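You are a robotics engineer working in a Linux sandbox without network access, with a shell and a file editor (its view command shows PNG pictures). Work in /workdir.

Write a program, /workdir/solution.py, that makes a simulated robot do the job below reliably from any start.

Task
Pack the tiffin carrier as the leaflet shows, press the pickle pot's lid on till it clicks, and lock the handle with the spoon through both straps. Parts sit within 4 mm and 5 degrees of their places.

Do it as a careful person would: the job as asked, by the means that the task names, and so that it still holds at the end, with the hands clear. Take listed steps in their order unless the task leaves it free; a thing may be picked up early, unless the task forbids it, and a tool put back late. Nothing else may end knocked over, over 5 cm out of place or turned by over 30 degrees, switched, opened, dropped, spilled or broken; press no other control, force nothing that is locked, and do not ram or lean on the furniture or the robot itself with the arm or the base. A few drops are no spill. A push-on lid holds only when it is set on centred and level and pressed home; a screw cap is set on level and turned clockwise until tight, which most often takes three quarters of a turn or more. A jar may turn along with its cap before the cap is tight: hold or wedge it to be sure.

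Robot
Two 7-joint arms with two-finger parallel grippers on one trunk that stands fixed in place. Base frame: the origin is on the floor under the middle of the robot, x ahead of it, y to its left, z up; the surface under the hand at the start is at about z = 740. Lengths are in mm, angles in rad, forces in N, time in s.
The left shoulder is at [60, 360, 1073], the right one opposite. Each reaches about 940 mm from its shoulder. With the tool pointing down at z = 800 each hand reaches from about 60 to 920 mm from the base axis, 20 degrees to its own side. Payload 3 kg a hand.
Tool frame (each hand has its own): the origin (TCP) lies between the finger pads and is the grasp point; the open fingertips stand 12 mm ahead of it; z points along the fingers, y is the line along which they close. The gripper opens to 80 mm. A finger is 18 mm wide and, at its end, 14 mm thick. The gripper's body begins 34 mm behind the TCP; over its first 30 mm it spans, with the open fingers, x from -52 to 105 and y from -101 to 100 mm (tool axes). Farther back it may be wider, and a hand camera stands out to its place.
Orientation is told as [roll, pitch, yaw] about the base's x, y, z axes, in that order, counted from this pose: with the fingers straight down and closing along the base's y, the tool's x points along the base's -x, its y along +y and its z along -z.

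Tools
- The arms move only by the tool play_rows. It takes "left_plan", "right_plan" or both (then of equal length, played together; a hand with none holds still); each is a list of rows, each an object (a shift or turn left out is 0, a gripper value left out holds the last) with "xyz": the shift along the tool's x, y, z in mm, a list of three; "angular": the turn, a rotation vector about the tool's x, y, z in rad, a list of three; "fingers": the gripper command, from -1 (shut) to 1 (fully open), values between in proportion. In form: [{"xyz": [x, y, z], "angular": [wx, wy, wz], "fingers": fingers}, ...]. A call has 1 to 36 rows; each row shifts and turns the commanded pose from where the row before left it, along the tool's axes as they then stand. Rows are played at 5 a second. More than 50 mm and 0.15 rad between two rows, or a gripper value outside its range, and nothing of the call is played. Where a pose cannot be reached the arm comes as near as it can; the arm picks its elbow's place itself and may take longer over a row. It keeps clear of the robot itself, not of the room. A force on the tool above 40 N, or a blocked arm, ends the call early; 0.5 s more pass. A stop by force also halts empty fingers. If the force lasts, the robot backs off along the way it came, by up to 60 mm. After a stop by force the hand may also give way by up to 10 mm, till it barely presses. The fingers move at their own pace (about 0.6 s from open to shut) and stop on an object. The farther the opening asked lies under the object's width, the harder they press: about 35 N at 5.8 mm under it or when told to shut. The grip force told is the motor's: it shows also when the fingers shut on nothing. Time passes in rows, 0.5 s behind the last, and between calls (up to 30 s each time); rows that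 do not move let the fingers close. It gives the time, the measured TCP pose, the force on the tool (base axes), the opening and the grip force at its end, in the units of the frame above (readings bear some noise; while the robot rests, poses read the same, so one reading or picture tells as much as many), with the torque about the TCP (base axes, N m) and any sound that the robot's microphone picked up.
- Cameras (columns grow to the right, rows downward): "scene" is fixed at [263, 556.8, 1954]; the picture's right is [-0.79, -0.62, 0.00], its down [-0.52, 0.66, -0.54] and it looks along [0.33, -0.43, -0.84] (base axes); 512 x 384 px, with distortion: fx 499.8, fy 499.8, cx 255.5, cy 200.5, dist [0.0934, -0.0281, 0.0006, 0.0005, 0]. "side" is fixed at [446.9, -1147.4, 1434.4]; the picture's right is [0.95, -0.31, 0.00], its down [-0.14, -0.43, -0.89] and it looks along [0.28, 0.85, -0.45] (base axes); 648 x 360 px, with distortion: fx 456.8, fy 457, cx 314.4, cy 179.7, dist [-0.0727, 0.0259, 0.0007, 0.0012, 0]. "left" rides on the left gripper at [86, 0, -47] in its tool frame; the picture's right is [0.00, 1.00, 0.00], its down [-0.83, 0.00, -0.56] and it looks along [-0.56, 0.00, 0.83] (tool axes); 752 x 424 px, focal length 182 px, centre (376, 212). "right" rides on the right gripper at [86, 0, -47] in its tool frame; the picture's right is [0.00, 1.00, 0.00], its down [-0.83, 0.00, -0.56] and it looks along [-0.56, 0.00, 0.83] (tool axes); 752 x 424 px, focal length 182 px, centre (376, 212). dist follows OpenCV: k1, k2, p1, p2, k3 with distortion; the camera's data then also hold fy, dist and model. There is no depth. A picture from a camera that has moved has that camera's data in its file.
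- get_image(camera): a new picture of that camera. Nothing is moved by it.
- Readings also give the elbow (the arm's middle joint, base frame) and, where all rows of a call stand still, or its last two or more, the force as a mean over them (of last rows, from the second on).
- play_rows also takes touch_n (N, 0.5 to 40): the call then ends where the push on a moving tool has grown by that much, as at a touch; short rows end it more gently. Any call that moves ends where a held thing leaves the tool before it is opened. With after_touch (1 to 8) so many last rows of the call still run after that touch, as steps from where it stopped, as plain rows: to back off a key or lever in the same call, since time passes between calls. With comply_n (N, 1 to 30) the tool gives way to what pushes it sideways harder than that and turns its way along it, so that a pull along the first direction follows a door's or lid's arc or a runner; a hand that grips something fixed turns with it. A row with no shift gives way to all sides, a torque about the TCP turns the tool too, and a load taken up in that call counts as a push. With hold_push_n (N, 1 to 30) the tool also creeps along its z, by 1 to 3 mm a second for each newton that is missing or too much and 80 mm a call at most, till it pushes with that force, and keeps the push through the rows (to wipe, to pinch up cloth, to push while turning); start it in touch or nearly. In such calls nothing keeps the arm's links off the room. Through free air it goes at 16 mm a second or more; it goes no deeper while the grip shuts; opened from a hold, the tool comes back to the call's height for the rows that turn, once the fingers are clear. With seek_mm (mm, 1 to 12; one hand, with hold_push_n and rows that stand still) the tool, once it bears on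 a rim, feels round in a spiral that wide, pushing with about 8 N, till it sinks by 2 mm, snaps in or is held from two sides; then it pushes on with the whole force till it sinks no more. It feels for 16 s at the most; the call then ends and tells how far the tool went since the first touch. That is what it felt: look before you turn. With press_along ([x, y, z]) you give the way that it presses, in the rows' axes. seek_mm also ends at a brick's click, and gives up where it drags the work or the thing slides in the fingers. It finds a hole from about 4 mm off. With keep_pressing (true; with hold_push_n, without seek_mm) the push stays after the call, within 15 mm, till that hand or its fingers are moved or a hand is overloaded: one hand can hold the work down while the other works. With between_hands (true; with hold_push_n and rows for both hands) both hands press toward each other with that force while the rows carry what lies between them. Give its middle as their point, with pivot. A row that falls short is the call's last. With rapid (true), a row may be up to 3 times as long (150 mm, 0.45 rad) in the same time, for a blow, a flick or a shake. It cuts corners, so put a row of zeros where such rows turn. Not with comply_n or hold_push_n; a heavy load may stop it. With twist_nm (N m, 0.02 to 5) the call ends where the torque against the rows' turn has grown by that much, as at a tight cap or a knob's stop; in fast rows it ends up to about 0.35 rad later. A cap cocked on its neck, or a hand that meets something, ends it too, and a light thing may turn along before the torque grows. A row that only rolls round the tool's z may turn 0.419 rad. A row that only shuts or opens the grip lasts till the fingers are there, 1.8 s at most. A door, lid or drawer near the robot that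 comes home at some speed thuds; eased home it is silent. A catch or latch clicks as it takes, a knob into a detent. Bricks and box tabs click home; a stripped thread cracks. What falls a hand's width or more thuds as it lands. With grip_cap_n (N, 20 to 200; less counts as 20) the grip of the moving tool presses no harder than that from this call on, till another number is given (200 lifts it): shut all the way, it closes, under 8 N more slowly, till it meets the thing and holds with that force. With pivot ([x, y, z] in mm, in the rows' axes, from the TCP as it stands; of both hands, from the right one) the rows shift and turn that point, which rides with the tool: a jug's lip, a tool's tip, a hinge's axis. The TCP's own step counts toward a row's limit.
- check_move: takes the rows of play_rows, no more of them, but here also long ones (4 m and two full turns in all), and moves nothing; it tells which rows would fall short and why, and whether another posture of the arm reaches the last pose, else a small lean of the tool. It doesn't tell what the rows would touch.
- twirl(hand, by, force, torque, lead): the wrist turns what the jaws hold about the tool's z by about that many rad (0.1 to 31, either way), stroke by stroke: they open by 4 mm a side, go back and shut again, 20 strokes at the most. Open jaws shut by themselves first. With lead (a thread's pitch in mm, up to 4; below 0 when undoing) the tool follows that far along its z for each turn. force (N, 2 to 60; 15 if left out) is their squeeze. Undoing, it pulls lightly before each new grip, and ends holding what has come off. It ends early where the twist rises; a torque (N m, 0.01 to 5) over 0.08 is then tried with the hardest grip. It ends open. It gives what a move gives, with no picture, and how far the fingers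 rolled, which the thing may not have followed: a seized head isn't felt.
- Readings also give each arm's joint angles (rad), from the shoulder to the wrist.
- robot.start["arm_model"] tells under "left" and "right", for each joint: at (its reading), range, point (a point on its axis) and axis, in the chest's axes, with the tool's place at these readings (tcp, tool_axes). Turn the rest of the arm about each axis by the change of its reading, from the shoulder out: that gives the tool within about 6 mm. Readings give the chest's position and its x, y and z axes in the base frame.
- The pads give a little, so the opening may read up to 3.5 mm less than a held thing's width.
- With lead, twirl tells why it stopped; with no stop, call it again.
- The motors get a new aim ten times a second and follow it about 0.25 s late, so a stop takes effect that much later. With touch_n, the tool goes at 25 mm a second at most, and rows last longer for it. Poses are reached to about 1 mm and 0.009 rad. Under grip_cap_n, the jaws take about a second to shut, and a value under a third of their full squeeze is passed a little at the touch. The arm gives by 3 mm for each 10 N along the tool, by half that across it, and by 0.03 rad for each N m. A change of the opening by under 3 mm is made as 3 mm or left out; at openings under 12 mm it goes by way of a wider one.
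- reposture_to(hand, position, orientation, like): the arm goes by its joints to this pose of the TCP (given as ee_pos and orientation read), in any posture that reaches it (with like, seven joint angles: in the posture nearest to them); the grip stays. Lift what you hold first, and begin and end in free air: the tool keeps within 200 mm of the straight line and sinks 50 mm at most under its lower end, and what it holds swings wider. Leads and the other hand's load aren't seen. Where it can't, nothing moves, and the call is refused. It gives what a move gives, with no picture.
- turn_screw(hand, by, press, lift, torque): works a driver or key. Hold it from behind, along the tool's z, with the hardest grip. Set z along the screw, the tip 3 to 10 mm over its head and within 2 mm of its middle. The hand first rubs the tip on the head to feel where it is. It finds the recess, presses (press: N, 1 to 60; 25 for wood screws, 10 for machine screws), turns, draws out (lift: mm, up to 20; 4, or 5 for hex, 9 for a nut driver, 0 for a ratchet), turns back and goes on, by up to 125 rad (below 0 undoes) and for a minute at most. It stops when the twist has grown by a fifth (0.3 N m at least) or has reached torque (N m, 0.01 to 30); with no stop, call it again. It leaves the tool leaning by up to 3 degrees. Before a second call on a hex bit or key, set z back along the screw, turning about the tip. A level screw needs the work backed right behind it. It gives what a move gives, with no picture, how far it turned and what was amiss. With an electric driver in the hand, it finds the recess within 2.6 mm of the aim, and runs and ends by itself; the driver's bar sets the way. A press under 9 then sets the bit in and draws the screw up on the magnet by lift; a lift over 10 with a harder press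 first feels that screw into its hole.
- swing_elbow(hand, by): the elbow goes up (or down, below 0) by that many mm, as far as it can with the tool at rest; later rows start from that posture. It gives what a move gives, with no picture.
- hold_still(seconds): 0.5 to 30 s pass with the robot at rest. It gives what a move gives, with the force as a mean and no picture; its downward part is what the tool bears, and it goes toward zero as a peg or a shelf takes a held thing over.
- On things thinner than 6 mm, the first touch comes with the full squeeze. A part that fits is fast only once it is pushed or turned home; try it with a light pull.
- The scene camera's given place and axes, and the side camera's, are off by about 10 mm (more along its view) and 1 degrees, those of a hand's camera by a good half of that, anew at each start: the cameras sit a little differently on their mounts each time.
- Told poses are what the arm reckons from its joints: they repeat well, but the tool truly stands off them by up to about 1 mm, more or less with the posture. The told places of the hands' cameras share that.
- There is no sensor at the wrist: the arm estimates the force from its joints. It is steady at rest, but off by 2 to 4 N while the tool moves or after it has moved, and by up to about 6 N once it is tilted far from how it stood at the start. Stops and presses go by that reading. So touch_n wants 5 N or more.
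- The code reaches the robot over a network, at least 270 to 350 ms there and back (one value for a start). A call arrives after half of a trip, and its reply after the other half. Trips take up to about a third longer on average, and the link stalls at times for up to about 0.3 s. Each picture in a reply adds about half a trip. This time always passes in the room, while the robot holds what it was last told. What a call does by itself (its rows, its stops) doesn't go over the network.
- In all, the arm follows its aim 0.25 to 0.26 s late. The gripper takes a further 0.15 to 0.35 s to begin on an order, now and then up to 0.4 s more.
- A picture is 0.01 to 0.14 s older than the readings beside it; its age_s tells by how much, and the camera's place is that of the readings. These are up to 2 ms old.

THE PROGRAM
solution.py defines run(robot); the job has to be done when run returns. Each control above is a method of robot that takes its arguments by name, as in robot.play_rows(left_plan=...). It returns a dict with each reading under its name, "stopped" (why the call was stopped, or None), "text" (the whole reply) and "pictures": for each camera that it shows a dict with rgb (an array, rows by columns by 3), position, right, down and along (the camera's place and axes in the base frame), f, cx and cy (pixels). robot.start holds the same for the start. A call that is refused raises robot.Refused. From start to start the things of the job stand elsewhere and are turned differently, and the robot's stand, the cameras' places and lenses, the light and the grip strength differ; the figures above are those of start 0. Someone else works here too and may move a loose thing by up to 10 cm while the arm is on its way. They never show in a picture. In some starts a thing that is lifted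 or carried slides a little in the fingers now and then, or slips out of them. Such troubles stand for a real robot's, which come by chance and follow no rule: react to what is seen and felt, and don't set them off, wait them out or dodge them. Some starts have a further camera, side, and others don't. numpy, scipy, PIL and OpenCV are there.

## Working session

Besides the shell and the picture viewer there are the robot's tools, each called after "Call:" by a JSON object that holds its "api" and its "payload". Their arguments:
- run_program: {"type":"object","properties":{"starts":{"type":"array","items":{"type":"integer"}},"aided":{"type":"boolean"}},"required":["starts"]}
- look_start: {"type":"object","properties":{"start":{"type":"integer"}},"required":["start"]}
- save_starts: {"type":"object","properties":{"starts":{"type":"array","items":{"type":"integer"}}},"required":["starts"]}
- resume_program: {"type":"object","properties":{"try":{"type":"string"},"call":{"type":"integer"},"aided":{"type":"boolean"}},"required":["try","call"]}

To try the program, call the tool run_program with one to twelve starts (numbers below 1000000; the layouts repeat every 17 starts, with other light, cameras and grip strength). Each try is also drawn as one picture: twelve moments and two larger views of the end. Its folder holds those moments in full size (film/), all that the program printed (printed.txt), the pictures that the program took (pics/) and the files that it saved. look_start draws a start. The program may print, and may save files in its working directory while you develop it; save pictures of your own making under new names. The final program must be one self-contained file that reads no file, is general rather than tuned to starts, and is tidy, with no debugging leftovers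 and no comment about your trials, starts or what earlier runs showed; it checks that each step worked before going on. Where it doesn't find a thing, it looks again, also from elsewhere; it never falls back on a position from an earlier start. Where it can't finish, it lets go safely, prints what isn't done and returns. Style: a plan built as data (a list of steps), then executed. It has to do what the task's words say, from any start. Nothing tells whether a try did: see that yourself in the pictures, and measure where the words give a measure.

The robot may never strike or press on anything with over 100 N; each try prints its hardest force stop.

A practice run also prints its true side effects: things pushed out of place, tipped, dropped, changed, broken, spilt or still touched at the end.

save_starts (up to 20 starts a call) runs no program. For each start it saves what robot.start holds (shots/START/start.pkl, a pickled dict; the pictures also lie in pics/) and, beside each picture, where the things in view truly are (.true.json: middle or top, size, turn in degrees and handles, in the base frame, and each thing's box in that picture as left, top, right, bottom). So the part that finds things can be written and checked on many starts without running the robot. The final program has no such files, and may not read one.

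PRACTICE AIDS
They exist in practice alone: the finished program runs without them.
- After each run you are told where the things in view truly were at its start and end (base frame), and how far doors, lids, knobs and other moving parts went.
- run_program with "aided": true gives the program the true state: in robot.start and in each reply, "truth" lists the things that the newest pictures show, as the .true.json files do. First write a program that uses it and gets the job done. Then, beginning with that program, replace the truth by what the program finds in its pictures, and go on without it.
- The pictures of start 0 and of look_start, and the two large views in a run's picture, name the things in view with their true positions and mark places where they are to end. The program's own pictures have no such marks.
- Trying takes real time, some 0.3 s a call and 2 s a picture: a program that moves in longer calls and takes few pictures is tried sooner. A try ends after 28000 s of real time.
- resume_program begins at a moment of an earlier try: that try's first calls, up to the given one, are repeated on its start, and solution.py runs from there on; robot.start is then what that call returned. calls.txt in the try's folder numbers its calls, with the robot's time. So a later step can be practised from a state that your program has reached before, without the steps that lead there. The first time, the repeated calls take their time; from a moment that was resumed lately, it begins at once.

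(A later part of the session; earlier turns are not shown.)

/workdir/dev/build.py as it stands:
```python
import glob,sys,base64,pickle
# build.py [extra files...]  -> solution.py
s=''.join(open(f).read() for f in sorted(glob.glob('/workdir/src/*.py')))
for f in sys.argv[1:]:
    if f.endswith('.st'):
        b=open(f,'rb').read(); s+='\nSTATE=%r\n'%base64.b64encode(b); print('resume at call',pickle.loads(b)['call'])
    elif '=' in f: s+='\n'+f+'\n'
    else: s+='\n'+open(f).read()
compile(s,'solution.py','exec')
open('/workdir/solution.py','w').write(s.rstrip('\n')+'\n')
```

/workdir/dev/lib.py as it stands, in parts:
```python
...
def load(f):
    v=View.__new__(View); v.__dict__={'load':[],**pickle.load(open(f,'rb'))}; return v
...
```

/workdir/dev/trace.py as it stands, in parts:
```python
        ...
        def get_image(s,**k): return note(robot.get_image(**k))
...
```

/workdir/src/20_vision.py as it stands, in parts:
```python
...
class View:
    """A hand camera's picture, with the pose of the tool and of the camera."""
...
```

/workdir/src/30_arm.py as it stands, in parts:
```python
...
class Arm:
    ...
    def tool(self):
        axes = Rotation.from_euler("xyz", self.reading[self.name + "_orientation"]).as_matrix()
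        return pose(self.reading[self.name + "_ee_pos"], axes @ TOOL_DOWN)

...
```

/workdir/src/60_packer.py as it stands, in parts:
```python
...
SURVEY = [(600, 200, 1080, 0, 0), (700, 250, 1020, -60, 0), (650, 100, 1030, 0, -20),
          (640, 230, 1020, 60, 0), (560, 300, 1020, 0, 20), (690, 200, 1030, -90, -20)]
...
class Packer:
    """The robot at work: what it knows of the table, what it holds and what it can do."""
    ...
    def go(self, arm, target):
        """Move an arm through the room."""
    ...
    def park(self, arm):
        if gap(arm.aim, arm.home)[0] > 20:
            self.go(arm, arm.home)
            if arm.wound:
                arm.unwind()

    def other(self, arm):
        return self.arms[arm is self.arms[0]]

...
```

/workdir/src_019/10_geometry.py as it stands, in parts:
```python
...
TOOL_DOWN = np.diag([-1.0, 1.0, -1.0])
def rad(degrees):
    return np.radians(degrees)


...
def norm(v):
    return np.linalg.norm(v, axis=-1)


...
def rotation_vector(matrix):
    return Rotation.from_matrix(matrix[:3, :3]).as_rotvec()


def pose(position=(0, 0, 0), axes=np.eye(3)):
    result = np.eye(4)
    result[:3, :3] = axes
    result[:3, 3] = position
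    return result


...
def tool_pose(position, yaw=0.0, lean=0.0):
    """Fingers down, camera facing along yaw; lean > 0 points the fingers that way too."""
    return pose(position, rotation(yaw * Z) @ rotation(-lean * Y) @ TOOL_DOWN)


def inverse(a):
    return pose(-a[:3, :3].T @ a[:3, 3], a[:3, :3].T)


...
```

```bash
cd /workdir; grep -n "NOMINAL_MOUNT" src/*.py; sed -n 1,75p src/20_vision.py; cat runs/041_start94/pics/000_right.json runs/041_start94/pics/000_left.json runs/041_start94/pics/020_right.json; sed -n 40,130p src/30_arm.py
```

```text
src/20_vision.py:4:NOMINAL_MOUNT = pose((86, 0, -47), np.array([
src/20_vision.py:19:    def __init__(self, picture, mount=NOMINAL_MOUNT, opening=80.0):
src/20_vision.py:22:        self.tool = told @ inverse(NOMINAL_MOUNT)
src/25_calibration.py:76:        return nudged(NOMINAL_MOUNT, x * scale)
src/25_calibration.py:101:    along_fingers = np.r_[NOMINAL_MOUNT[2, :3], 0, 0, 0]     # the room tells little about that shift
src/30_arm.py:61:        self.mount = NOMINAL_MOUNT
src/50_planning.py:122:    camera = tool @ NOMINAL_MOUNT
# ---------------------------------------------------------------- pictures

CAMERA_DIP = np.arctan2(0.5624, 0.8269)
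NOMINAL_MOUNT = pose((86, 0, -47), np.array([
    [0, -np.cos(CAMERA_DIP), -np.sin(CAMERA_DIP)],
    [1, 0, 0],
    [0, -np.sin(CAMERA_DIP), np.cos(CAMERA_DIP)]]))


def sample(image, uv):
    """Interpolated values of an image at an array of pixel positions (n x m x 2)."""
    uv = np.nan_to_num(uv).astype(np.float32)
    return cv2.remap(image, uv[..., 0], uv[..., 1], cv2.INTER_CUBIC, borderMode=cv2.BORDER_REPLICATE)


class View:
    """A hand camera's picture, with the pose of the tool and of the camera."""

    def __init__(self, picture, mount=NOMINAL_MOUNT, opening=80.0):
        axes = np.column_stack([picture["right"], picture["down"], picture["along"]])
        told = pose(picture["position"], Rotation.from_matrix(axes).as_matrix())
        self.tool = told @ inverse(NOMINAL_MOUNT)
        self.camera = self.tool @ mount
        self.opening = opening
        self.rgb = np.ascontiguousarray(picture["rgb"])
        self.focal = float(picture["f"])
        self.centre = np.array([picture["cx"], picture["cy"]], float) - 0.5
        self.layers = {}
        self.load = []

    @property
    def eye(self):
        return self.camera[:3, 3]

    def from_tool(self):
        """The same view in the tool's frame, for things that ride in the hand."""
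        other = copy.copy(self)
        other.tool, other.camera = np.eye(4), inverse(self.tool) @ self.camera
        return other

    def layer(self, name):
        """The picture as grey, as colour, or as the strength of white, red or blue."""
        if name not in self.layers:
            rgb = self.rgb.astype(np.float32)
            red, green, blue = cv2.split(rgb)
            self.layers[name] = {"grey": lambda: (red + green + blue) / 3,
                                 "colour": lambda: rgb,
                                 "white": lambda: rgb.min(2),
                                 "red": lambda: red - (green + blue) / 2,
                                 "blue": lambda: blue - (red + green) / 2}[name]()
        return self.layers[name]

    def project(self, points):
        local = carry(inverse(self.camera), points)
        depth = np.where(local[..., 2:] > 5, local[..., 2:], np.nan)
        return local[..., :2] / depth * self.focal + self.centre

    def rays(self, uv):
        """Directions, in the camera's axes, of pixel positions."""
        flat = (np.asarray(uv, float) - self.centre) / self.focal
        return np.concatenate([flat, np.ones_like(flat[..., :1])], -1)

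    def inside(self, uv, margin=3):
        height, width = self.rgb.shape[:2]
        return ((uv[..., 0] > margin) & (uv[..., 0] < width - 1 - margin)
                & (uv[..., 1] > margin) & (uv[..., 1] < height - 1 - margin))

    def sees(self, points):
        uv = self.project(points)
        inside = self.inside(uv)
        pixel = np.where(inside[..., None], uv, 0).round().astype(int)
        return inside & (self.cover()[pixel[..., 1], pixel[..., 0]] == 0)

    def past(self, load):
        """The same view with a load in the way: convex clouds of points in the tool's frame."""
{"position": [432.1, -152.2, 1140.5], "right": [0.0025, 1.0, -0.0013], "down": [0.8268, -0.0013, 0.5624], "along": [0.5624, -0.0025, -0.8268], "f": 182.5, "cx": 376.0, "cy": 212.0, "age_s": 0.072}{"position": [449.8, 230.3, 1109.0], "right": [0.001, 1.0, -0.0005], "down": [0.827, -0.0006, 0.5623], "along": [0.5623, -0.001, -0.827], "f": 182.5, "cx": 376.0, "cy": 212.0, "age_s": 0.099}{"position": [518.2, -200.3, 1118.7], "right": [0.0025, 1.0, -0.0015], "down": [0.8269, -0.0013, 0.5624], "along": [0.5624, -0.0027, -0.8269], "f": 182.5, "cx": 376.0, "cy": 212.0, "age_s": 0.087}

def pointing_down(tool):
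    return tool_pose(tool[:3, 3], tool_yaw(tool))


def drawn_back(tool, distance):
    return tool @ pose(-distance * Z)


class Arm:
    """One arm with its gripper and its camera."""

    def __init__(self, robot, name):
        self.robot, self.name = robot, name
        self.side = 1 if name == "left" else -1
        start = self.reading = robot.start
        self.shoulder = np.add(start["chest position"],
                               np.dot(start["arm_model"][name]["point"][0], start["chest axes"]))
        self.home = tool_pose((420, self.side * 450, 1080))
        self.posture = start[name + "_joint angles"]
        self.mount = NOMINAL_MOUNT
        self.aim = self.tool
        self.sounds = ""

    # What the arm can do.

    def wrist(self, tools):
        """Where the wrist stands, as near to the shoulder as may be, for tool poses."""
        axis = tools[..., :3, 2]
        flange = tools[..., :3, 3] - WRIST_BACK * axis
        away = flange - self.shoulder
        return flange - WRIST_OFFSET * unit(away - axis * np.sum(away * axis, -1, keepdims=True))

    def spare_reach(self, tools):
        return ARM_LENGTH - norm(self.wrist(tools) - self.shoulder)

    def wrist_turn(self, tools):
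        """The last joint's angle for tool poses, and how far that is from its limits."""
        axis = tools[..., :3, 2]
        outward = tools[..., :3, 3] - WRIST_BACK * axis - self.wrist(tools)
        turn = self.side * np.arctan2(-np.sum(outward * tools[..., :3, 1], -1),
                                      -np.sum(outward * tools[..., :3, 0], -1))
        middle, half = np.mean(WRIST_RANGE), np.ptp(WRIST_RANGE) / 2
        off_middle = wrap(turn - middle)
        return middle + off_middle, half - np.abs(off_middle)

    def swing(self, start, end):
        """The turn about the vertical from one tool pose to another that the last joint allows."""
        def yaw(tool):
            away = tool[:3, 3] - self.shoulder
            return np.arctan2(away[1], away[0]) + self.side * self.wrist_turn(tool)[0]
        rough = yaw(end) - yaw(start)
        return rough + wrap(tool_yaw(end) - tool_yaw(start) - rough)

    def leg(self, start, end, pace):
        """Poses, one for each row, that lead straight from start to end."""
        swing = self.swing(start, end)
        if gap(start, end)[1] < 0.3 and abs(swing) > np.pi:
            swing = wrap(swing)
        unswung = pose(end[:3, 3], rotation(-swing * Z) @ end[:3, :3])
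        distance, lean = gap(start, unswung)
        poses = []
        for share in easing(max(distance / pace.shift, (abs(swing) + lean) / pace.turn)):
            at = between(start, unswung, share)
            poses.append(pose(at[:3, 3], rotation(share * swing * Z) @ at[:3, :3]))
        return poses

    # What the arm tells.

    @property
    def tool(self):
        axes = Rotation.from_euler("xyz", self.reading[self.name + "_orientation"]).as_matrix()
        return pose(self.reading[self.name + "_ee_pos"], axes @ TOOL_DOWN)

    @property
    def opening(self):
        return self.reading[self.name + "_opening"]

    @property
    def squeeze(self):
        return self.reading[self.name + "_grasp_force"]

    @property
    def wound(self):
        """Whether the elbow has wandered aside."""
        return abs(self.reading[self.name + "_joint angles"][2]) > 0.7

    def grips(self, width):
        return 0.5 * width < self.opening < width + 4 and self.squeeze > 8
```

Call:
{"api": "save_starts", "payload": {"starts": [94]}}

```text
shots/94: start.pkl, pics/000_scene.true.json, pics/000_right.true.json, pics/000_left.true.json, pics/000_side.true.json
```

```bash
cd /workdir; cat > /tmp/d2.py <<'EOF'
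exec(open('/workdir/dev/show.py').read())
np.set_printoptions(precision=2,sign=' ',floatmode='fixed')
s=pickle.load(open('shots/94/start.pkl','rb')); print(s['text'][:1500])
for a in('left','right'): print(View(s['pictures'][a]).tool[:3,3])
# deviation of survey poses in all runs
S,P=pickle.load(open('/tmp/pairs.pk','rb'))
out=[]
for k,F in S.items():
    sd=1 if k[1]=='left' else -1; e=[]
    for f,(x,y,z,_,_) in zip(F,SURVEY):
        j=json.load(open(f+'.json')); j['rgb']=np.zeros((2,2,3),np.uint8); e.append(norm(View(j).tool[:3,3]-(x,sd*y,z)))
    out.append((max(e),k,np.array(e)))
for o in sorted(out,key=lambda o:-o[0])[:10]: print(o)
EOF
python3 /tmp/d2.py; sed -n 141,200p src/30_arm.py; head -40 runs/041_start94/calls.txt | tr '\n' ';'
```

```text
time_s: 0.0
left_ee_pos: [537.1, 230.5, 1062.3]
left_orientation: [0.0, 0.0, 0.0]
left_wrist_force: [0.0, 0.0, 0.0]
left_torque: [0.0, 0.0, 0.0]
left_opening: 80.1
left_grasp_force: 0.0
left_joint angles: [0.148, -0.148, 0.113, 2.264, 0.019, 1.026, 0.25]
left_elbow: [91.9, 346.1, 1398.1]
right_ee_pos: [514.3, -153.6, 1102.4]
right_orientation: [-0.002, 0.0, -0.002]
right_wrist_force: [0.0, 0.0, 0.0]
right_torque: [0.0, 0.0, 0.0]
right_opening: 80.1
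right_grasp_force: 0.0
right_joint angles: [0.326, -0.169, 0.094, 2.178, 0.016, 1.131, 0.415]
right_elbow: [84.1, -343.8, 1397.9]
chest position: [-0.1, 0.0, 1073.0]
chest axes: [[1.0, 0.0, 0.0], [0.0, 1.0, 0.0], [0.0, 0.0, 1.0]]
[  535.79   230.19  1061.99]
[ 518.10 -152.48 1093.51]
(np.float64(3.671669109151863), ('037_start74', 'right'), array([ 2.52,  3.67,  1.93,  1.53,  2.83,  2.96]))
(np.float64(2.6323579434392883), ('037_start66', 'left'), array([ 2.63,  2.25,  0.86,  0.27,  0.58,  0.70]))
(np.float64(2.6148488215029633), ('031_start47', 'right'), array([ 2.61,  2.10,  1.02,  0.99,  0.67,  0.60]))
(np.float64(2.5551317423295674), ('020_start23', 'left'), array([ 2.56,  0.81,  0.54,  0.24,  1.02,  1.54]))
(np.float64(2.5357075403315883), ('027_start32', 'left'), array([ 2.54,  1.75,  0.86,  1.26,  0.71,  1.49]))
(np.float64(2.420070260187298), ('037_start69', 'right'), array([ 2.42,  2.14,  0.38,  1.14,  0.66,  0.52]))
(np.float64(2.3889697904505347), ('018_start6', 'right'), array([ 2.39,  2.13,  1.24,  0.26,  0.64,  0.46]))
(np.float64(2.3697144006572763), ('019_start8', 'left'), array([ 0.83,  2.37,  0.24,  0.76,  0.56,  0.65]))
(np.float64(2.329085654130509), ('033_start57', 'right'), array([ 2.33,  1.72,  0.63,  0.60,  0.63,  0.58]))
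(np.float64(2.277526670245321), ('018_start1', 'right'), array([ 2.28,  1.68,  0.88,  0.72,  1.19,  0.76]))
    def play(self, poses, opening=None, **options):
        """Go through these poses, one a row.  Returns why the arm stopped early, or None."""
        poses = [step for a, b in zip([self.aim] + poses, poses) for step in in_rows(a, b)]
        for first in range(0, len(poses), 36):
            rows = []
            for target in poses[first:first + 36]:
                step = inverse(self.aim) @ target
                rows.append({"xyz": step[:3, 3].tolist(), "angular": rotation_vector(step).tolist()})
                self.aim = target
            if opening is not None and first == 0:
                rows[0]["fingers"] = float(np.clip(opening / 40 - 1, -1, 1))
            try:
                self.reading = self.robot.play_rows(**{self.name + "_plan": rows}, **options)
            except self.robot.Refused as refusal:
                self.aim = self.tool
                raise Trouble(f"the {self.name} arm refused a move: {refusal}") from None
            self.sounds += self.reading.get("heard") or ""
            distance, angle = gap(self.aim, self.tool)
            if self.reading["stopped"] or distance > 12 or angle > 0.06:
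                self.aim = self.tool
                return self.reading["stopped"] or "fell short"
        return None

    def move(self, *targets, pace=BRISK, **options):
        poses = []
        for target in targets:
            poses += self.leg(poses[-1] if poses else self.aim, target, pace)
        return self.play(poses, **options)

    def unwind(self):
        """At home: bring the elbow back up."""
        with contextlib.suppress(self.robot.Refused):
            self.reading = self.robot.reposture_to(hand=self.name, position=self.home[:3, 3].tolist(),
                                                   orientation=[0, 0, 0], like=self.posture)
            self.aim = self.tool

    def set_opening(self, opening, **options):
        """Open or shut the fingers.  A jolt may halt them, so the order is given till they rest."""
        for attempt in range(5):
            before = self.opening
            stopped = self.play([self.aim], opening, **options)
            if attempt and not stopped and abs(self.opening - before) < 0.3:
                break

    def shut_on(self, part):
        self.set_opening(0, grip_cap_n=part.squeeze)


1 2.5 s play_rows;2 3.9 s play_rows;3 4.2 s get_image;4 7.0 s play_rows;5 7.3 s get_image;6 10.4 s play_rows;7 10.7 s get_image;8 13.6 s play_rows;9 13.9 s get_image;10 16.9 s play_rows;11 17.2 s get_image;12 20.9 s play_rows;13 21.2 s get_image;14 26.6 s play_rows;15 29.8 s play_rows;16 30.1 s get_image;17 33.6 s play_rows;18 33.9 s get_image;19 36.9 s play_rows;20 37.1 s get_image;21 40.1 s play_rows;22 40.4 s get_image;23 43.4 s play_rows;24 43.7 s get_image;25 47.5 s play_rows;26 47.7 s get_image;27 81.4 s play_rows;28 83.0 s play_rows;29 86.0 s play_rows;30 86.2 s get_image;31 88.0 s play_rows;32 88.3 s get_image;33 91.3 s play_rows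;34 91.6 s get_image;35 93.2 s play_rows;36 94.2 s play_rows;37 95.8 s play_rows;38 96.1 s get_image;39 101.8 s play_rows;40 102.1 s get_image;
```

```bash
cd /workdir; ls shots | tr '\n' ' '; cat > /tmp/d3.py <<'EOF'
exec(open('/workdir/dev/show.py').read())
np.set_printoptions(precision=2,sign=' ',floatmode='fixed')
for d in sorted(glob.glob('shots/*'),key=lambda d:int(d.split('/')[1])):
    s=pickle.load(open(d+'/start.pkl','rb')); o=[]
    for a in('left','right'):
        T=pose(s[a+'_ee_pos'],Rotation.from_euler('xyz',s[a+'_orientation']).as_matrix()@TOOL_DOWN)
        D=inverse(T)@View(s['pictures'][a]).tool
        o+=[D[:3,3],np.degrees(rotation_vector(D)),s['pictures'][a]['f']]
    print(d,*o)
print({k:v for k,v in s['pictures']['right'].items() if k!='rgb'}); print(s.keys()); print(s['arm_model']['right'].keys(), s['arm_model']['right']['tcp'],s['arm_model']['right']['tool_axes'])
EOF
python3 /tmp/d3.py
```

```text
0 1 10 11 12 13 14 15 16 2 3 4 5 6 7 8 9 94 shots/0 [-0.60  0.86  0.20] [-0.10 -0.00  0.08] 182.5 [-1.18  0.04 -0.65] [-0.15 -0.04  0.12] 182.5
shots/1 [-1.24  0.48  0.23] [-0.04 -0.05 -0.10] 182.5 [-0.65 -0.49 -0.89] [-0.08 -0.06 -0.07] 182.5
shots/2 [ 0.32 -1.05  0.24] [ 0.15  0.03 -0.05] 182.5 [ 0.24  0.44 -0.73] [ 0.18  0.05 -0.06] 182.5
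shots/3 [-1.03  0.73  0.14] [ 0.01  0.07  0.02] 182.5 [-0.75 -0.57 -0.90] [ 0.00  0.07 -0.02] 182.5
shots/4 [ 0.58  1.24  0.26] [ 0.04 -0.02 -0.03] 182.5 [-1.08  0.54 -0.96] [ 0.04  0.03  0.02] 182.5
shots/5 [ 0.45 -0.74  0.18] [-0.06  0.06 -0.01] 182.5 [ 0.30  0.57 -0.80] [-0.05 -0.00 -0.02] 182.5
shots/6 [-0.63 -0.92  0.26] [-0.11 -0.03 -0.04] 182.5 [ 0.49 -0.36 -0.81] [-0.06 -0.01  0.00] 182.5
shots/7 [ 0.67  0.49 -0.05] [-0.03 -0.03  0.02] 182.5 [-0.42  0.51 -0.64] [-0.05 -0.03 -0.03] 182.5
shots/8 [-0.41 -0.97 -0.01] [-0.01 -0.01  0.05] 182.5 [ 0.24 -0.40 -0.63] [ 0.01  0.05  0.06] 182.5
shots/9 [-0.28  1.05  0.45] [ 0.05  0.03  0.01] 182.5 [-1.45 -0.09 -0.90] [ 0.02  0.07  0.05] 182.5
shots/10 [-0.51  0.38 -0.12] [ 0.03 -0.02  0.06] 182.5 [-0.89 -0.33 -0.48] [ 0.07  0.01  0.04] 182.5
shots/11 [ 0.05 -1.18  0.01] [ 0.12  0.05  0.05] 182.5 [ 0.50  0.49 -0.70] [ 0.11  0.00  0.06] 182.5
shots/12 [ 0.98 -0.54  0.24] [-0.02  0.10 -0.01] 182.5 [-0.15  1.08 -0.71] [ 0.03  0.06  0.00] 182.5
shots/13 [ 0.69 -0.09  0.49] [-0.03 -0.01 -0.05] 182.5 [ 0.39  0.69 -0.52] [-0.02 -0.01  0.02] 182.5
shots/14 [ 0.91 -0.35  0.62] [-0.15  0.01 -0.03] 182.5 [-0.24  0.95 -0.90] [-0.08  0.01  0.01] 182.5
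shots/15 [-0.58  0.55  0.13] [-0.01 -0.04  0.04] 182.5 [-0.57 -0.47 -0.92] [ 0.02 -0.08  0.04] 182.5
shots/16 [ 0.59 -0.40  0.19] [-0.03 -0.01  0.01] 182.5 [ 0.07  0.81 -0.65] [-0.02 -0.04  0.00] 182.5
shots/94 [ 1.31 -0.31  0.31] [ 0.03  0.01  0.06] 182.5 [-3.80  1.15  8.89] [-0.04 -0.00  0.03] 182.5
{'position': array([ 432.10, -152.20, 1140.50]), 'right': array([ 0.00,  1.00, -0.00]), 'down': array([ 0.83, -0.00,  0.56]), 'along': array([ 0.56, -0.00, -0.83]), 'f': 182.5, 'cx': 376.0, 'cy': 212.0, 'age_s': 0.072}
dict_keys(['stopped', 'text', 'time_s', 'left_ee_pos', 'left_orientation', 'left_wrist_force', 'left_torque', 'left_opening', 'left_grasp_force', 'left_joint angles', 'left_elbow', 'right_ee_pos', 'right_orientation', 'right_wrist_force', 'right_torque', 'right_opening', 'right_grasp_force', 'right_joint angles', 'right_elbow', 'chest position', 'chest axes', 'pictures', 'arm_model'])
dict_keys(['at', 'range', 'point', 'axis', 'slides', 'tcp', 'tool_axes']) [514.3, -153.6, 29.4] [[-1.0, 0.0016, 0.0], [0.0016, 1.0, -0.0011], [0.0, -0.0011, -1.0]]
```

Call:
{"api": "save_starts", "payload": {"starts": [1000,1001,1002,1003,1004,1005,1006,1007,1008,1009,1010,1011,1012,1013,1014,1015,1016,1017,1018,1019]}}

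```text
shots/1000: start.pkl, pics/000_scene.true.json, pics/000_right.true.json, pics/000_left.true.json, pics/000_side.true.json
shots/1001: start.pkl, pics/000_scene.true.json, pics/000_right.true.json, pics/000_left.true.json, pics/000_side.true.json
shots/1002: start.pkl, pics/000_scene.true.json, pics/000_right.true.json, pics/000_left.true.json, pics/000_side.true.json
shots/1003: start.pkl, pics/000_scene.true.json, pics/000_right.true.json, pics/000_left.true.json, pics/000_side.true.json
shots/1004: start.pkl, pics/000_scene.true.json, pics/000_right.true.json, pics/000_left.true.json, pics/000_side.true.json
shots/1005: start.pkl, pics/000_scene.true.json, pics/000_right.true.json, pics/000_left.true.json, pics/000_side.true.json
shots/1006: start.pkl, pics/000_scene.true.json, pics/000_right.true.json, pics/000_left.true.json, pics/000_side.true.json
shots/1007: start.pkl, pics/000_scene.true.json, pics/000_right.true.json, pics/000_left.true.json, pics/000_side.true.json
shots/1008: start.pkl, pics/000_scene.true.json, pics/000_right.true.json, pics/000_left.true.json, pics/000_side.true.json
shots/1009: start.pkl, pics/000_scene.true.json, pics/000_right.true.json, pics/000_left.true.json, pics/000_side.true.json
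shots/1010: start.pkl, pics/000_scene.true.json, pics/000_right.true.json, pics/000_left.true.json, pics/000_side.true.json
shots/1011: start.pkl, pics/000_scene.true.json, pics/000_right.true.json, pics/000_left.true.json, pics/000_side.true.json
shots/1012: start.pkl, pics/000_scene.true.json, pics/000_right.true.json, pics/000_left.true.json, pics/000_side.true.json
shots/1013: start.pkl, pics/000_scene.true.json, pics/000_right.true.json, pics/000_left.true.json, pics/000_side.true.json
shots/1014: start.pkl, pics/000_scene.true.json, pics/000_right.true.json, pics/000_left.true.json, pics/000_side.true.json
shots/1015: start.pkl, pics/000_scene.true.json, pics/000_right.true.json, pics/000_left.true.json, pics/000_side.true.json
shots/1016: start.pkl, pics/000_scene.true.json, pics/000_right.true.json, pics/000_left.true.json, pics/000_side.true.json
shots/1017: start.pkl, pics/000_scene.true.json, pics/000_right.true.json, pics/000_left.true.json, pics/000_side.true.json
shots/1018: start.pkl, pics/000_scene.true.json, pics/000_right.true.json, pics/000_left.true.json, pics/000_side.true.json
shots/1019: start.pkl, pics/000_scene.true.json, pics/000_right.true.json, pics/000_left.true.json, pics/000_side.true.json
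```

Call:
{"api": "save_starts", "payload": {"starts": [74,66,47,82,96,500020,500021,500022,500023,500024,500025,500026,500027,500028,500029,500030,500031,500032,500033,500034]}}

```text
shots/74: start.pkl, pics/000_scene.true.json, pics/000_right.true.json, pics/000_left.true.json, pics/000_side.true.json
shots/66: start.pkl, pics/000_scene.true.json, pics/000_right.true.json, pics/000_left.true.json, pics/000_side.true.json
shots/47: start.pkl, pics/000_scene.true.json, pics/000_right.true.json, pics/000_left.true.json, pics/000_side.true.json
shots/82: start.pkl, pics/000_scene.true.json, pics/000_right.true.json, pics/000_left.true.json, pics/000_side.true.json
shots/96: start.pkl, pics/000_scene.true.json, pics/000_right.true.json, pics/000_left.true.json, pics/000_side.true.json
shots/500020: start.pkl, pics/000_scene.true.json, pics/000_right.true.json, pics/000_left.true.json, pics/000_side.true.json
shots/500021: start.pkl, pics/000_scene.true.json, pics/000_right.true.json, pics/000_left.true.json, pics/000_side.true.json
shots/500022: start.pkl, pics/000_scene.true.json, pics/000_right.true.json, pics/000_left.true.json, pics/000_side.true.json
shots/500023: start.pkl, pics/000_scene.true.json, pics/000_right.true.json, pics/000_left.true.json, pics/000_side.true.json
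shots/500024: start.pkl, pics/000_scene.true.json, pics/000_right.true.json, pics/000_left.true.json, pics/000_side.true.json
shots/500025: start.pkl, pics/000_scene.true.json, pics/000_right.true.json, pics/000_left.true.json, pics/000_side.true.json
shots/500026: start.pkl, pics/000_scene.true.json, pics/000_right.true.json, pics/000_left.true.json, pics/000_side.true.json
shots/500027: start.pkl, pics/000_scene.true.json, pics/000_right.true.json, pics/000_left.true.json, pics/000_side.true.json
shots/500028: start.pkl, pics/000_scene.true.json, pics/000_right.true.json, pics/000_left.true.json, pics/000_side.true.json
shots/500029: start.pkl, pics/000_scene.true.json, pics/000_right.true.json, pics/000_left.true.json, pics/000_side.true.json
shots/500030: start.pkl, pics/000_scene.true.json, pics/000_right.true.json, pics/000_left.true.json, pics/000_side.true.json
shots/500031: start.pkl, pics/000_scene.true.json, pics/000_right.true.json, pics/000_left.true.json, pics/000_side.true.json
shots/500032: start.pkl, pics/000_scene.true.json, pics/000_right.true.json, pics/000_left.true.json, pics/000_side.true.json
shots/500033: start.pkl, pics/000_scene.true.json, pics/000_right.true.json, pics/000_left.true.json, pics/000_side.true.json
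shots/500034: start.pkl, pics/000_scene.true.json, pics/000_right.true.json, pics/000_left.true.json, pics/000_side.true.json
```

```bash
cd /workdir; python3 /tmp/d3.py | sed -n 18,58p; cat > dev/x7.py <<'EOF'
def run(robot):
    np.set_printoptions(precision=2,sign=' ',floatmode='fixed',suppress=True)
    pk=Packer(robot)
    for arm in pk.arms:
        pk.park(pk.other(arm))
        for x, y, z, yaw, lean in SURVEY+[(750,100,960,30,0),(560,350,950,-40,0)]:
            pk.go(arm, tool_pose((x, arm.side * y, z), arm.side * rad(yaw), rad(lean)))
            aim=arm.aim; T0=arm.tool
            o=[]
            for k in range(2):
                r=robot.get_image(camera=arm.name); a=arm.name
                T=pose(r[a+'_ee_pos'],Rotation.from_euler('xyz',r[a+'_orientation']).as_matrix()@TOOL_DOWN)
                V=View(r['pictures'][a]).tool; D=inverse(T)@V
                o+=[D[:3,3]]
            print(a,*o,np.degrees(rotation_vector(D)),'| ee-aim',(inverse(aim)@T)[:3,3],np.degrees(rotation_vector(inverse(aim)@T)),'cam-aim',(inverse(aim)@V)[:3,3])
EOF
python3 dev/build.py dev/x7.py
```

```text
shots/47 [-1.00 -0.17  0.31] [ 0.03  0.00 -0.03] 182.5 [ 0.20 -0.81 -0.69] [ 0.04  0.00 -0.01] 182.5
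shots/66 [-0.01  1.00  0.18] [-0.01  0.10  0.07] 182.5 [-1.01 -0.27 -0.71] [ 0.04  0.11  0.03] 182.5
shots/74 [-0.92 -1.09  0.16] [ 0.09 -0.03  0.01] 182.5 [-1.60 -0.47  1.91] [ 0.12 -0.11 -0.02] 182.5
shots/82 [-1.27  0.59 -0.02] [-0.07  0.03  0.03] 182.5 [-0.69 -0.72 -0.98] [-0.04  0.01 -0.03] 182.5
shots/94 [ 1.31 -0.31  0.31] [ 0.03  0.01  0.06] 182.5 [-3.80  1.15  8.89] [-0.04 -0.00  0.03] 182.5
shots/96 [-0.35 -1.30 -0.11] [ 0.00 -0.05 -0.02] 182.5 [ 0.64 -0.06 -1.01] [-0.02  0.04 -0.02] 182.5
shots/1000 [-1.38 -0.95  0.33] [-0.01  0.02  0.04] 182.5 [ 0.41 -0.82 -1.09] [-0.03  0.01  0.03] 182.5
shots/1001 [ 0.42  0.72  0.14] [ 0.07  0.03 -0.05] 182.5 [-0.25  0.51 -0.61] [ 0.07  0.06 -0.04] 182.5
shots/1002 [-0.50 -0.95  0.01] [-0.01 -0.11  0.02] 182.5 [ 0.34  0.01 -0.61] [-0.07 -0.07  0.03] 182.5
shots/1003 [ 0.56  0.24  0.22] [-0.07 -0.04  0.01] 182.5 [-0.18  0.82 -0.67] [-0.09  0.02 -0.03] 182.5
shots/1004 [ 0.35  0.78  0.21] [ 0.03 -0.06 -0.00] 182.5 [-1.04  0.36 -0.67] [ 0.03 -0.05  0.01] 182.5
shots/1005 [ 0.71  0.47  0.41] [-0.03  0.12 -0.02] 182.5 [-0.56  0.52 -0.72] [-0.03  0.05  0.00] 182.5
shots/1006 [ 0.44 -0.69  0.41] [ 0.08 -0.07 -0.04] 182.5 [-0.03  0.47 -1.06] [ 0.03 -0.04  0.00] 182.5
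shots/1007 [-0.94  0.76  0.91] [-0.04 -0.04 -0.06] 182.5 [-0.79 -0.22 -0.98] [-0.01  0.01 -0.05] 182.5
shots/1008 [ 0.16 -0.82 -0.29] [ 0.05 -0.04 -0.02] 182.5 [ 0.25  0.27 -0.69] [ 0.09  0.00 -0.02] 182.5
shots/1009 [ 0.88  0.49 -0.13] [ 0.04 -0.02  0.03] 182.5 [-0.26  0.64 -0.63] [ 0.04  0.05 -0.01] 182.5
shots/1010 [-0.27 -1.00  0.15] [ 0.04 -0.08 -0.02] 182.5 [ 0.59  0.30 -0.72] [ 0.05 -0.02 -0.03] 182.5
shots/1011 [ 0.79  0.85  0.19] [ 0.03 -0.01  0.02] 182.5 [-0.98  0.47 -0.86] [ 0.01  0.03  0.01] 182.5
shots/1012 [-0.94 -0.07  0.38] [-0.02  0.08  0.06] 182.5 [-0.11 -0.48 -0.63] [ 0.03  0.11 -0.03] 182.5
shots/1013 [ 0.60  0.87  0.31] [-0.04  0.00  0.04] 182.5 [-0.74  0.62 -0.81] [-0.02  0.02  0.06] 182.5
shots/1014 [-1.37  0.87  0.35] [-0.05  0.09 -0.01] 182.5 [-0.82 -0.47 -0.76] [-0.05  0.10 -0.02] 182.5
shots/1015 [-0.61  0.90  2.06] [ 0.07  0.05  0.03] 182.5 [-0.92  0.61 -0.95] [ 0.06  0.10  0.02] 182.5
shots/1016 [-0.18  0.90  0.24] [-0.11 -0.10  0.06] 182.5 [-0.95  0.11 -0.69] [-0.14 -0.06  0.07] 182.5
shots/1017 [-1.42  0.48  0.36] [-0.03 -0.03  0.05] 182.5 [-0.53 -0.88 -0.86] [ 0.01 -0.04  0.11] 182.5
shots/1018 [ 0.81 -0.07  0.10] [ 0.02  0.14 -0.03] 182.5 [-0.00  0.95 -0.73] [ 0.01  0.12 -0.09] 182.5
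shots/1019 [ 0.65 -0.21 -0.19] [-0.00 -0.06  0.08] 182.5 [-0.60  0.78 -1.08] [-0.00 -0.12  0.08] 182.5
shots/500020 [-0.86 -0.68  0.17] [ 0.01  0.05 -0.02] 182.5 [ 0.90 -0.54 -0.59] [ 0.01  0.00 -0.04] 182.5
shots/500021 [-0.43 -0.78  0.24] [-0.01  0.09 -0.01] 182.5 [ 0.35 -0.56 -0.81] [-0.03  0.06 -0.06] 182.5
shots/500022 [ 0.48  0.17  0.06] [-0.01 -0.02  0.03] 182.5 [-0.47  0.77 -0.66] [-0.03  0.03 -0.01] 182.5
shots/500023 [-0.99 -0.25 -0.09] [-0.01  0.01  0.04] 182.5 [-0.05 -0.67 -0.88] [-0.00 -0.05 -0.07] 182.5
shots/500024 [ 0.63  0.35  0.05] [-0.10  0.03 -0.04] 182.5 [-0.38  0.48 -0.56] [-0.06  0.03 -0.02] 182.5
shots/500025 [ 0.48 -0.42 -0.14] [ 0.01 -0.02 -0.04] 182.5 [ 0.01  0.57 -0.88] [-0.03  0.02 -0.03] 182.5
shots/500026 [ 0.12  1.34  0.24] [-0.01  0.08  0.05] 182.5 [-1.02  0.02 -0.86] [-0.07  0.09  0.02] 182.5
shots/500027 [ 0.86  0.63  0.21] [-0.05  0.07 -0.06] 182.5 [-0.04  1.02 -0.69] [-0.07  0.07 -0.04] 182.5
shots/500028 [-3.60  0.09  3.31] [ 0.03  0.00  0.06] 182.5 [-0.43 -0.88 -0.78] [ 0.01 -0.03 -0.00] 182.5
shots/500029 [-0.62  0.89  0.35] [-0.02 -0.01  0.08] 182.5 [-0.70 -0.54 -0.59] [ 0.00  0.00  0.09] 182.5
shots/500030 [ 1.11  0.35  0.21] [ 0.01  0.01  0.03] 182.5 [-0.18  0.83 -0.77] [ 0.02  0.02  0.04] 182.5
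shots/500031 [ 1.13 -0.15  0.36] [ 0.03  0.04 -0.05] 182.5 [-0.11  0.83 -0.81] [ 0.04 -0.01 -0.11] 182.5
shots/500032 [-0.11  1.44  0.29] [-0.02 -0.01 -0.08] 182.5 [-1.46  0.05 -1.01] [-0.08 -0.08 -0.03] 182.5
shots/500033 [-1.31 -0.12  0.19] [ 0.07 -0.01  0.09] 182.5 [ 0.29 -0.64 -0.61] [ 0.07 -0.01  0.04] 182.5
shots/500034 [-0.49  0.89  0.04] [ 0.03  0.01 -0.05] 182.5 [-1.16 -0.12 -0.81] [ 0.07 -0.07  0.04] 182.5
```

Call:
{"api": "run_program", "payload": {"starts": [94,74], "aided": true}}

```text
start 94: the program crashed; ended at 5 s after 3 calls; force stops 0; side effects: none; picture: runs/045_start94/film.png
truly, at the start (base frame, mm): tiffin frame middle [749.0, 50.0, 837.0], turned 66.0 degrees; chicken rice tin middle [634.0, 248.0, 766.0], turned 124.0 degrees; curry tin middle [797.0, -173.0, 766.0], turned 77.0 degrees; salad tin middle [829.0, 277.0, 766.0], turned -107.0 degrees; pickle pot middle [602.0, 460.0, 754.0], turned 25.0 degrees; tiffin lid middle [629.0, -179.0, 754.0], turned -63.0 degrees; tiffin handle middle [728.0, -387.0, 765.0], turned 34.0 degrees; tiffin spoon middle [586.0, 28.0, 759.0], turned -119.0 degrees; pickle pot lid middle [801.0, 435.0, 746.0], turned 59.0 degrees; spoon rest middle [586.0, 28.0, 749.0], turned -119.0 degrees
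truly, at the end (base frame, mm): tiffin frame middle [749.0, 50.0, 837.0], turned 66.0 degrees; chicken rice tin middle [634.0, 248.0, 766.0], turned 124.0 degrees; curry tin middle [797.0, -173.0, 766.0], turned 77.0 degrees; salad tin middle [829.0, 277.0, 766.0], turned -107.0 degrees; pickle pot middle [602.0, 460.0, 754.0], turned 25.0 degrees; tiffin lid middle [629.0, -179.0, 754.0], turned -63.0 degrees; tiffin handle middle [728.0, -387.0, 765.0], turned 34.0 degrees; tiffin spoon middle [586.0, 28.0, 759.0], turned -119.0 degrees; pickle pot lid middle [801.0, 435.0, 746.0], turned 59.0 degrees; spoon rest middle [586.0, 28.0, 749.0], turned -119.0 degrees
Traceback (most recent call last):
  File "solution.py", line 2177, in run
    T=pose(r[a+'_ee_pos'],Rotation.from_euler('xyz',r[a+'_orientation']).as_matrix()@TOOL_DOWN)
           ~^^^^^^^^^^^^^
KeyError: 'left_ee_pos'

start 74: the program crashed; ended at 5 s after 3 calls; force stops 0; side effects: none; picture: runs/045_start74/film.png
truly, at the start (base frame, mm): tiffin frame middle [813.0, 85.0, 837.0], turned -96.0 degrees; chicken rice tin middle [581.0, 283.0, 766.0], turned -84.0 degrees; curry tin middle [831.0, -162.0, 766.0], turned -132.0 degrees; salad tin middle [840.0, 252.0, 766.0], turned -111.0 degrees; pickle pot middle [691.0, 276.0, 754.0], turned 40.0 degrees; tiffin lid middle [636.0, -197.0, 754.0], turned -78.0 degrees; tiffin handle middle [656.0, -354.0, 765.0], turned -78.0 degrees; tiffin spoon middle [627.0, 18.0, 759.0], turned -116.0 degrees; pickle pot lid middle [734.0, 414.0, 746.0], turned 4.0 degrees; spoon rest middle [627.0, 18.0, 749.0], turned -116.0 degrees
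truly, at the end (base frame, mm): tiffin frame middle [813.0, 85.0, 837.0], turned -96.0 degrees; chicken rice tin middle [581.0, 283.0, 766.0], turned -84.0 degrees; curry tin middle [831.0, -162.0, 766.0], turned -132.0 degrees; salad tin middle [840.0, 252.0, 766.0], turned -111.0 degrees; pickle pot middle [691.0, 276.0, 754.0], turned 40.0 degrees; tiffin lid middle [636.0, -197.0, 754.0], turned -78.0 degrees; tiffin handle middle [656.0, -354.0, 765.0], turned -78.0 degrees; tiffin spoon middle [627.0, 18.0, 759.0], turned -116.0 degrees; pickle pot lid middle [734.0, 414.0, 746.0], turned 4.0 degrees; spoon rest middle [627.0, 18.0, 749.0], turned -116.0 degrees
Traceback (most recent call last):
  File "solution.py", line 2177, in run
    T=pose(r[a+'_ee_pos'],Rotation.from_euler('xyz',r[a+'_orientation']).as_matrix()@TOOL_DOWN)
           ~^^^^^^^^^^^^^
KeyError: 'left_ee_pos'
```

```bash
cd /workdir; cat > dev/x7.py <<'EOF'
def run(robot):
    np.set_printoptions(precision=2,sign=' ',floatmode='fixed',suppress=True)
    pk=Packer(robot)
    for arm in pk.arms:
        a=arm.name
        def ee(r): return pose(r[a+'_ee_pos'],Rotation.from_euler('xyz',r[a+'_orientation']).as_matrix()@TOOL_DOWN)
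        print(a,'start',(inverse(ee(robot.start))@View(robot.start['pictures'][a]).tool)[:3,3])
        pk.park(pk.other(arm))
        for x, y, z, yaw, lean in SURVEY+[(750,100,960,30,0),(560,350,950,-40,0)]:
            pk.go(arm, tool_pose((x, arm.side * y, z), arm.side * rad(yaw), rad(lean)))
            aim=arm.aim; T0=arm.tool; pics=list(arm.reading.get('pictures',{}))
            V=View(robot.get_image(camera=a)['pictures'][a]).tool
            T=ee(robot.hold_still(seconds=1)); V2=View(robot.get_image(camera=a)['pictures'][a]).tool; T2=ee(robot.hold_still(seconds=1))
            print(a,pics,'cam-ee',(inverse(T0)@V)[:3,3],(inverse(T)@V2)[:3,3],(inverse(T2)@V2)[:3,3],'| ee-aim',(inverse(aim)@T)[:3,3],'cam-aim',(inverse(aim)@V2)[:3,3])
EOF
python3 dev/build.py dev/x7.py
```

```text
(no output)
```

Call:
{"api": "run_program", "payload": {"starts": [94,74], "aided": true}}

```text
start 94: the program ran to its end; ended at 126 s after 82 calls; force stops 0; side effects: none; picture: runs/046_start94/film.png
truly, at the start (base frame, mm): tiffin frame middle [749.0, 50.0, 837.0], turned 66.0 degrees; chicken rice tin middle [634.0, 248.0, 766.0], turned 124.0 degrees; curry tin middle [797.0, -173.0, 766.0], turned 77.0 degrees; salad tin middle [829.0, 277.0, 766.0], turned -107.0 degrees; pickle pot middle [602.0, 460.0, 754.0], turned 25.0 degrees; tiffin lid middle [629.0, -179.0, 754.0], turned -63.0 degrees; tiffin handle middle [728.0, -387.0, 765.0], turned 34.0 degrees; tiffin spoon middle [586.0, 28.0, 759.0], turned -119.0 degrees; pickle pot lid middle [801.0, 435.0, 746.0], turned 59.0 degrees; spoon rest middle [586.0, 28.0, 749.0], turned -119.0 degrees
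truly, at the end (base frame, mm): tiffin frame middle [749.0, 50.0, 837.0], turned 66.0 degrees; chicken rice tin middle [634.0, 248.0, 766.0], turned 124.0 degrees; curry tin middle [797.0, -173.0, 766.0], turned 77.0 degrees; salad tin middle [829.0, 277.0, 766.0], turned -107.0 degrees; pickle pot middle [602.0, 460.0, 754.0], turned 25.0 degrees; tiffin lid middle [629.0, -179.0, 754.0], turned -63.0 degrees; tiffin handle middle [728.0, -387.0, 765.0], turned 34.0 degrees; tiffin spoon middle [586.0, 28.0, 759.0], turned -119.0 degrees; pickle pot lid middle [801.0, 435.0, 746.0], turned 59.0 degrees; spoon rest middle [586.0, 28.0, 749.0], turned -119.0 degrees
left start [ 1.31 -0.31  0.31]
left [] cam-ee [ 1.13 -0.33  0.75] [ 1.12 -0.51  0.63] [ 1.12 -0.51  0.63] | ee-aim [ 0.20 -0.10 -0.10] cam-aim [ 1.32 -0.61  0.53]
left [] cam-ee [-0.03 -1.07  0.68] [ 0.27 -0.92  0.37] [ 0.27 -0.92  0.37] | ee-aim [-0.06 -0.50 -0.20] cam-aim [ 0.21 -1.42  0.17]
left [] cam-ee [ 0.97 -0.20  0.54] [ 0.96 -0.15  0.85] [ 0.99 -0.15  0.76] | ee-aim [ 0.59 -0.50  0.43] cam-aim [ 1.55 -0.65  1.28]
left [] cam-ee [ 0.56  0.63  0.03] [ 0.36  0.81  0.04] [ 0.36  0.81  0.04] | ee-aim [ 0.04 -0.14  0.20] cam-aim [ 0.39  0.68  0.24]
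left [] cam-ee [ 1.33 -0.34 -0.19] [ 1.22 -0.27 -0.22] [ 1.22 -0.27 -0.22] | ee-aim [ 0.64  0.10  0.30] cam-aim [ 1.86 -0.17  0.08]
left [] cam-ee [-0.66 -1.05  0.16] [-0.67 -1.12  0.14] [-0.67 -1.12  0.14] | ee-aim [-0.27 -0.70 -0.42] cam-aim [-0.95 -1.82 -0.28]
left [] cam-ee [ 0.56  1.29  0.31] [ 0.85  0.31  0.42] [ 0.85  0.31  0.42] | ee-aim [ 0.48  0.16 -0.20] cam-aim [ 1.33  0.48  0.22]
left [] cam-ee [ 0.51 -0.78  0.17] [ 0.48 -0.94  0.21] [ 0.48 -0.94  0.21] | ee-aim [ 0.06 -0.70 -0.10] cam-aim [ 0.54 -1.64  0.11]
right start [-3.80  1.15  8.89]
right [] cam-ee [-3.89  0.83  8.72] [-3.89  1.15  8.72] [-3.89  1.15  8.72] | ee-aim [-0.40 -1.30  0.00] cam-aim [-4.29 -0.18  8.72]
right [] cam-ee [-4.69  0.10  9.06] [-4.73  0.23  8.96] [-4.73  0.23  8.96] | ee-aim [ 0.08  0.53  0.20] cam-aim [-4.64  0.78  9.17]
right [] cam-ee [-3.49  0.93  8.43] [-3.74  1.07  9.08] [-3.78  1.07  9.17] | ee-aim [ 0.00  0.00  0.00] cam-aim [-3.76  1.08  9.07]
right [] cam-ee [-3.56 -0.96  9.37] [-3.22 -0.08  9.17] [-3.22 -0.08  9.17] | ee-aim [-0.02 -0.36  0.10] cam-aim [-3.19 -0.42  9.29]
right [] cam-ee [-3.83  0.79  8.96] [-3.81  0.95  8.75] [-3.81  0.95  8.75] | ee-aim [ 0.37  0.10 -0.45] cam-aim [-3.43  1.02  8.31]
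right [] cam-ee [-5.16  0.22  9.22] [-4.89  0.13  8.77] [-4.89  0.13  8.77] | ee-aim [ 0.11 -0.10 -0.60] cam-aim [-4.81  0.05  8.16]
right [] cam-ee [-3.87  0.76  8.61] [-3.78  0.55  9.02] [-3.78  0.55  9.02] | ee-aim [ 0.37  0.25 -0.80] cam-aim [-3.42  0.79  8.21]
right [] cam-ee [-4.62  1.07  9.02] [-4.56  1.06  9.01] [-4.56  1.06  9.01] | ee-aim [-0.10  0.43  0.30] cam-aim [-4.69  1.52  9.30]

start 74: the program ran to its end; ended at 126 s after 82 calls; force stops 0; side effects: none; picture: runs/046_start74/film.png
truly, at the start (base frame, mm): tiffin frame middle [813.0, 85.0, 837.0], turned -96.0 degrees; chicken rice tin middle [581.0, 283.0, 766.0], turned -84.0 degrees; curry tin middle [831.0, -162.0, 766.0], turned -132.0 degrees; salad tin middle [840.0, 252.0, 766.0], turned -111.0 degrees; pickle pot middle [691.0, 276.0, 754.0], turned 40.0 degrees; tiffin lid middle [636.0, -197.0, 754.0], turned -78.0 degrees; tiffin handle middle [656.0, -354.0, 765.0], turned -78.0 degrees; tiffin spoon middle [627.0, 18.0, 759.0], turned -116.0 degrees; pickle pot lid middle [734.0, 414.0, 746.0], turned 4.0 degrees; spoon rest middle [627.0, 18.0, 749.0], turned -116.0 degrees
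truly, at the end (base frame, mm): tiffin frame middle [813.0, 85.0, 837.0], turned -96.0 degrees; chicken rice tin middle [581.0, 283.0, 766.0], turned -84.0 degrees; curry tin middle [831.0, -162.0, 766.0], turned -132.0 degrees; salad tin middle [840.0, 252.0, 766.0], turned -111.0 degrees; pickle pot middle [691.0, 276.0, 754.0], turned 40.0 degrees; tiffin lid middle [636.0, -197.0, 754.0], turned -78.0 degrees; tiffin handle middle [656.0, -354.0, 765.0], turned -78.0 degrees; tiffin spoon middle [627.0, 18.0, 759.0], turned -116.0 degrees; pickle pot lid middle [734.0, 414.0, 746.0], turned 4.0 degrees; spoon rest middle [627.0, 18.0, 749.0], turned -116.0 degrees
left start [-0.92 -1.09  0.16]
left [] cam-ee [-1.11 -0.81  0.68] [-1.22 -1.03  0.36] [-1.22 -1.03  0.36] | ee-aim [ 0.00  0.30  0.00] cam-aim [-1.22 -0.73  0.36]
left [] cam-ee [-0.96 -0.02  0.13] [-1.36 -0.06 -0.07] [-1.36 -0.06 -0.07] | ee-aim [ 0.24 -0.21 -0.10] cam-aim [-1.12 -0.27 -0.17]
left [] cam-ee [-0.82 -1.19 -0.96] [-1.11 -1.14 -0.23] [-1.11 -1.14 -0.23] | ee-aim [ 0.44 -0.30 -0.05] cam-aim [-0.66 -1.44 -0.27]
left [] cam-ee [ 0.33 -1.53  0.13] [ 0.26 -1.31  0.35] [ 0.26 -1.31  0.35] | ee-aim [-0.16  0.32 -0.10] cam-aim [ 0.10 -0.98  0.24]
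left [] cam-ee [-0.90 -0.59  0.65] [-0.85 -0.73  0.47] [-0.85 -0.73  0.47] | ee-aim [ 0.50  0.10 -0.39] cam-aim [-0.36 -0.62  0.07]
left [] cam-ee [-0.99  0.11 -0.86] [-1.23  0.45 -0.53] [-1.23  0.45 -0.53] | ee-aim [-0.18  0.00 -0.38] cam-aim [-1.41  0.45 -0.92]
left [] cam-ee [-0.37 -1.47  0.27] [-0.62 -1.32  0.27] [-0.62 -1.32  0.27] | ee-aim [ 0.43  0.25 -0.20] cam-aim [-0.19 -1.07  0.07]
left [] cam-ee [-1.58 -0.20  0.51] [-1.58 -0.16  0.10] [-1.58 -0.16  0.10] | ee-aim [ 0.04 -0.42  0.00] cam-aim [-1.54 -0.58  0.11]
right start [-1.60 -0.47  1.91]
right [] cam-ee [-1.56 -0.41  1.77] [-1.67 -0.50  2.26] [-1.67 -0.40  2.26] | ee-aim [ 0.40  0.30  0.10] cam-aim [-1.27 -0.20  2.36]
right [] cam-ee [-0.93  0.20  2.02] [-1.28  0.34  2.11] [-1.33  0.25  2.11] | ee-aim [-0.02  0.36  0.00] cam-aim [-1.30  0.70  2.11]
right [] cam-ee [-1.33 -0.18  2.40] [-1.45 -0.64  2.46] [-1.42 -0.64  2.37] | ee-aim [ 0.82  0.40  0.09] cam-aim [-0.64 -0.24  2.54]
right [] cam-ee [-2.77 -0.74  1.92] [-2.44 -0.86  2.03] [-2.44 -0.86  2.03] | ee-aim [ 0.26  0.15  0.00] cam-aim [-2.17 -0.71  2.03]
right [] cam-ee [-1.80 -0.94  1.62] [-1.40 -0.60  2.10] [-1.44 -0.60  2.00] | ee-aim [ 0.20  0.50 -0.61] cam-aim [-1.21 -0.10  1.49]
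right [] cam-ee [-1.27  1.01  2.61] [-1.41  0.84  2.63] [-1.41  0.84  2.63] | ee-aim [-0.78  0.40 -0.50] cam-aim [-2.19  1.24  2.13]
right [] cam-ee [-1.98 -0.98  2.34] [-1.89 -0.98  2.14] [-1.89 -0.98  2.14] | ee-aim [ 0.34  0.38 -1.00] cam-aim [-1.55 -0.59  1.14]
right [] cam-ee [-1.54  0.24  2.38] [-1.19  0.11  2.48] [-1.19  0.11  2.48] | ee-aim [-0.26  0.31  0.10] cam-aim [-1.45  0.42  2.59]
```

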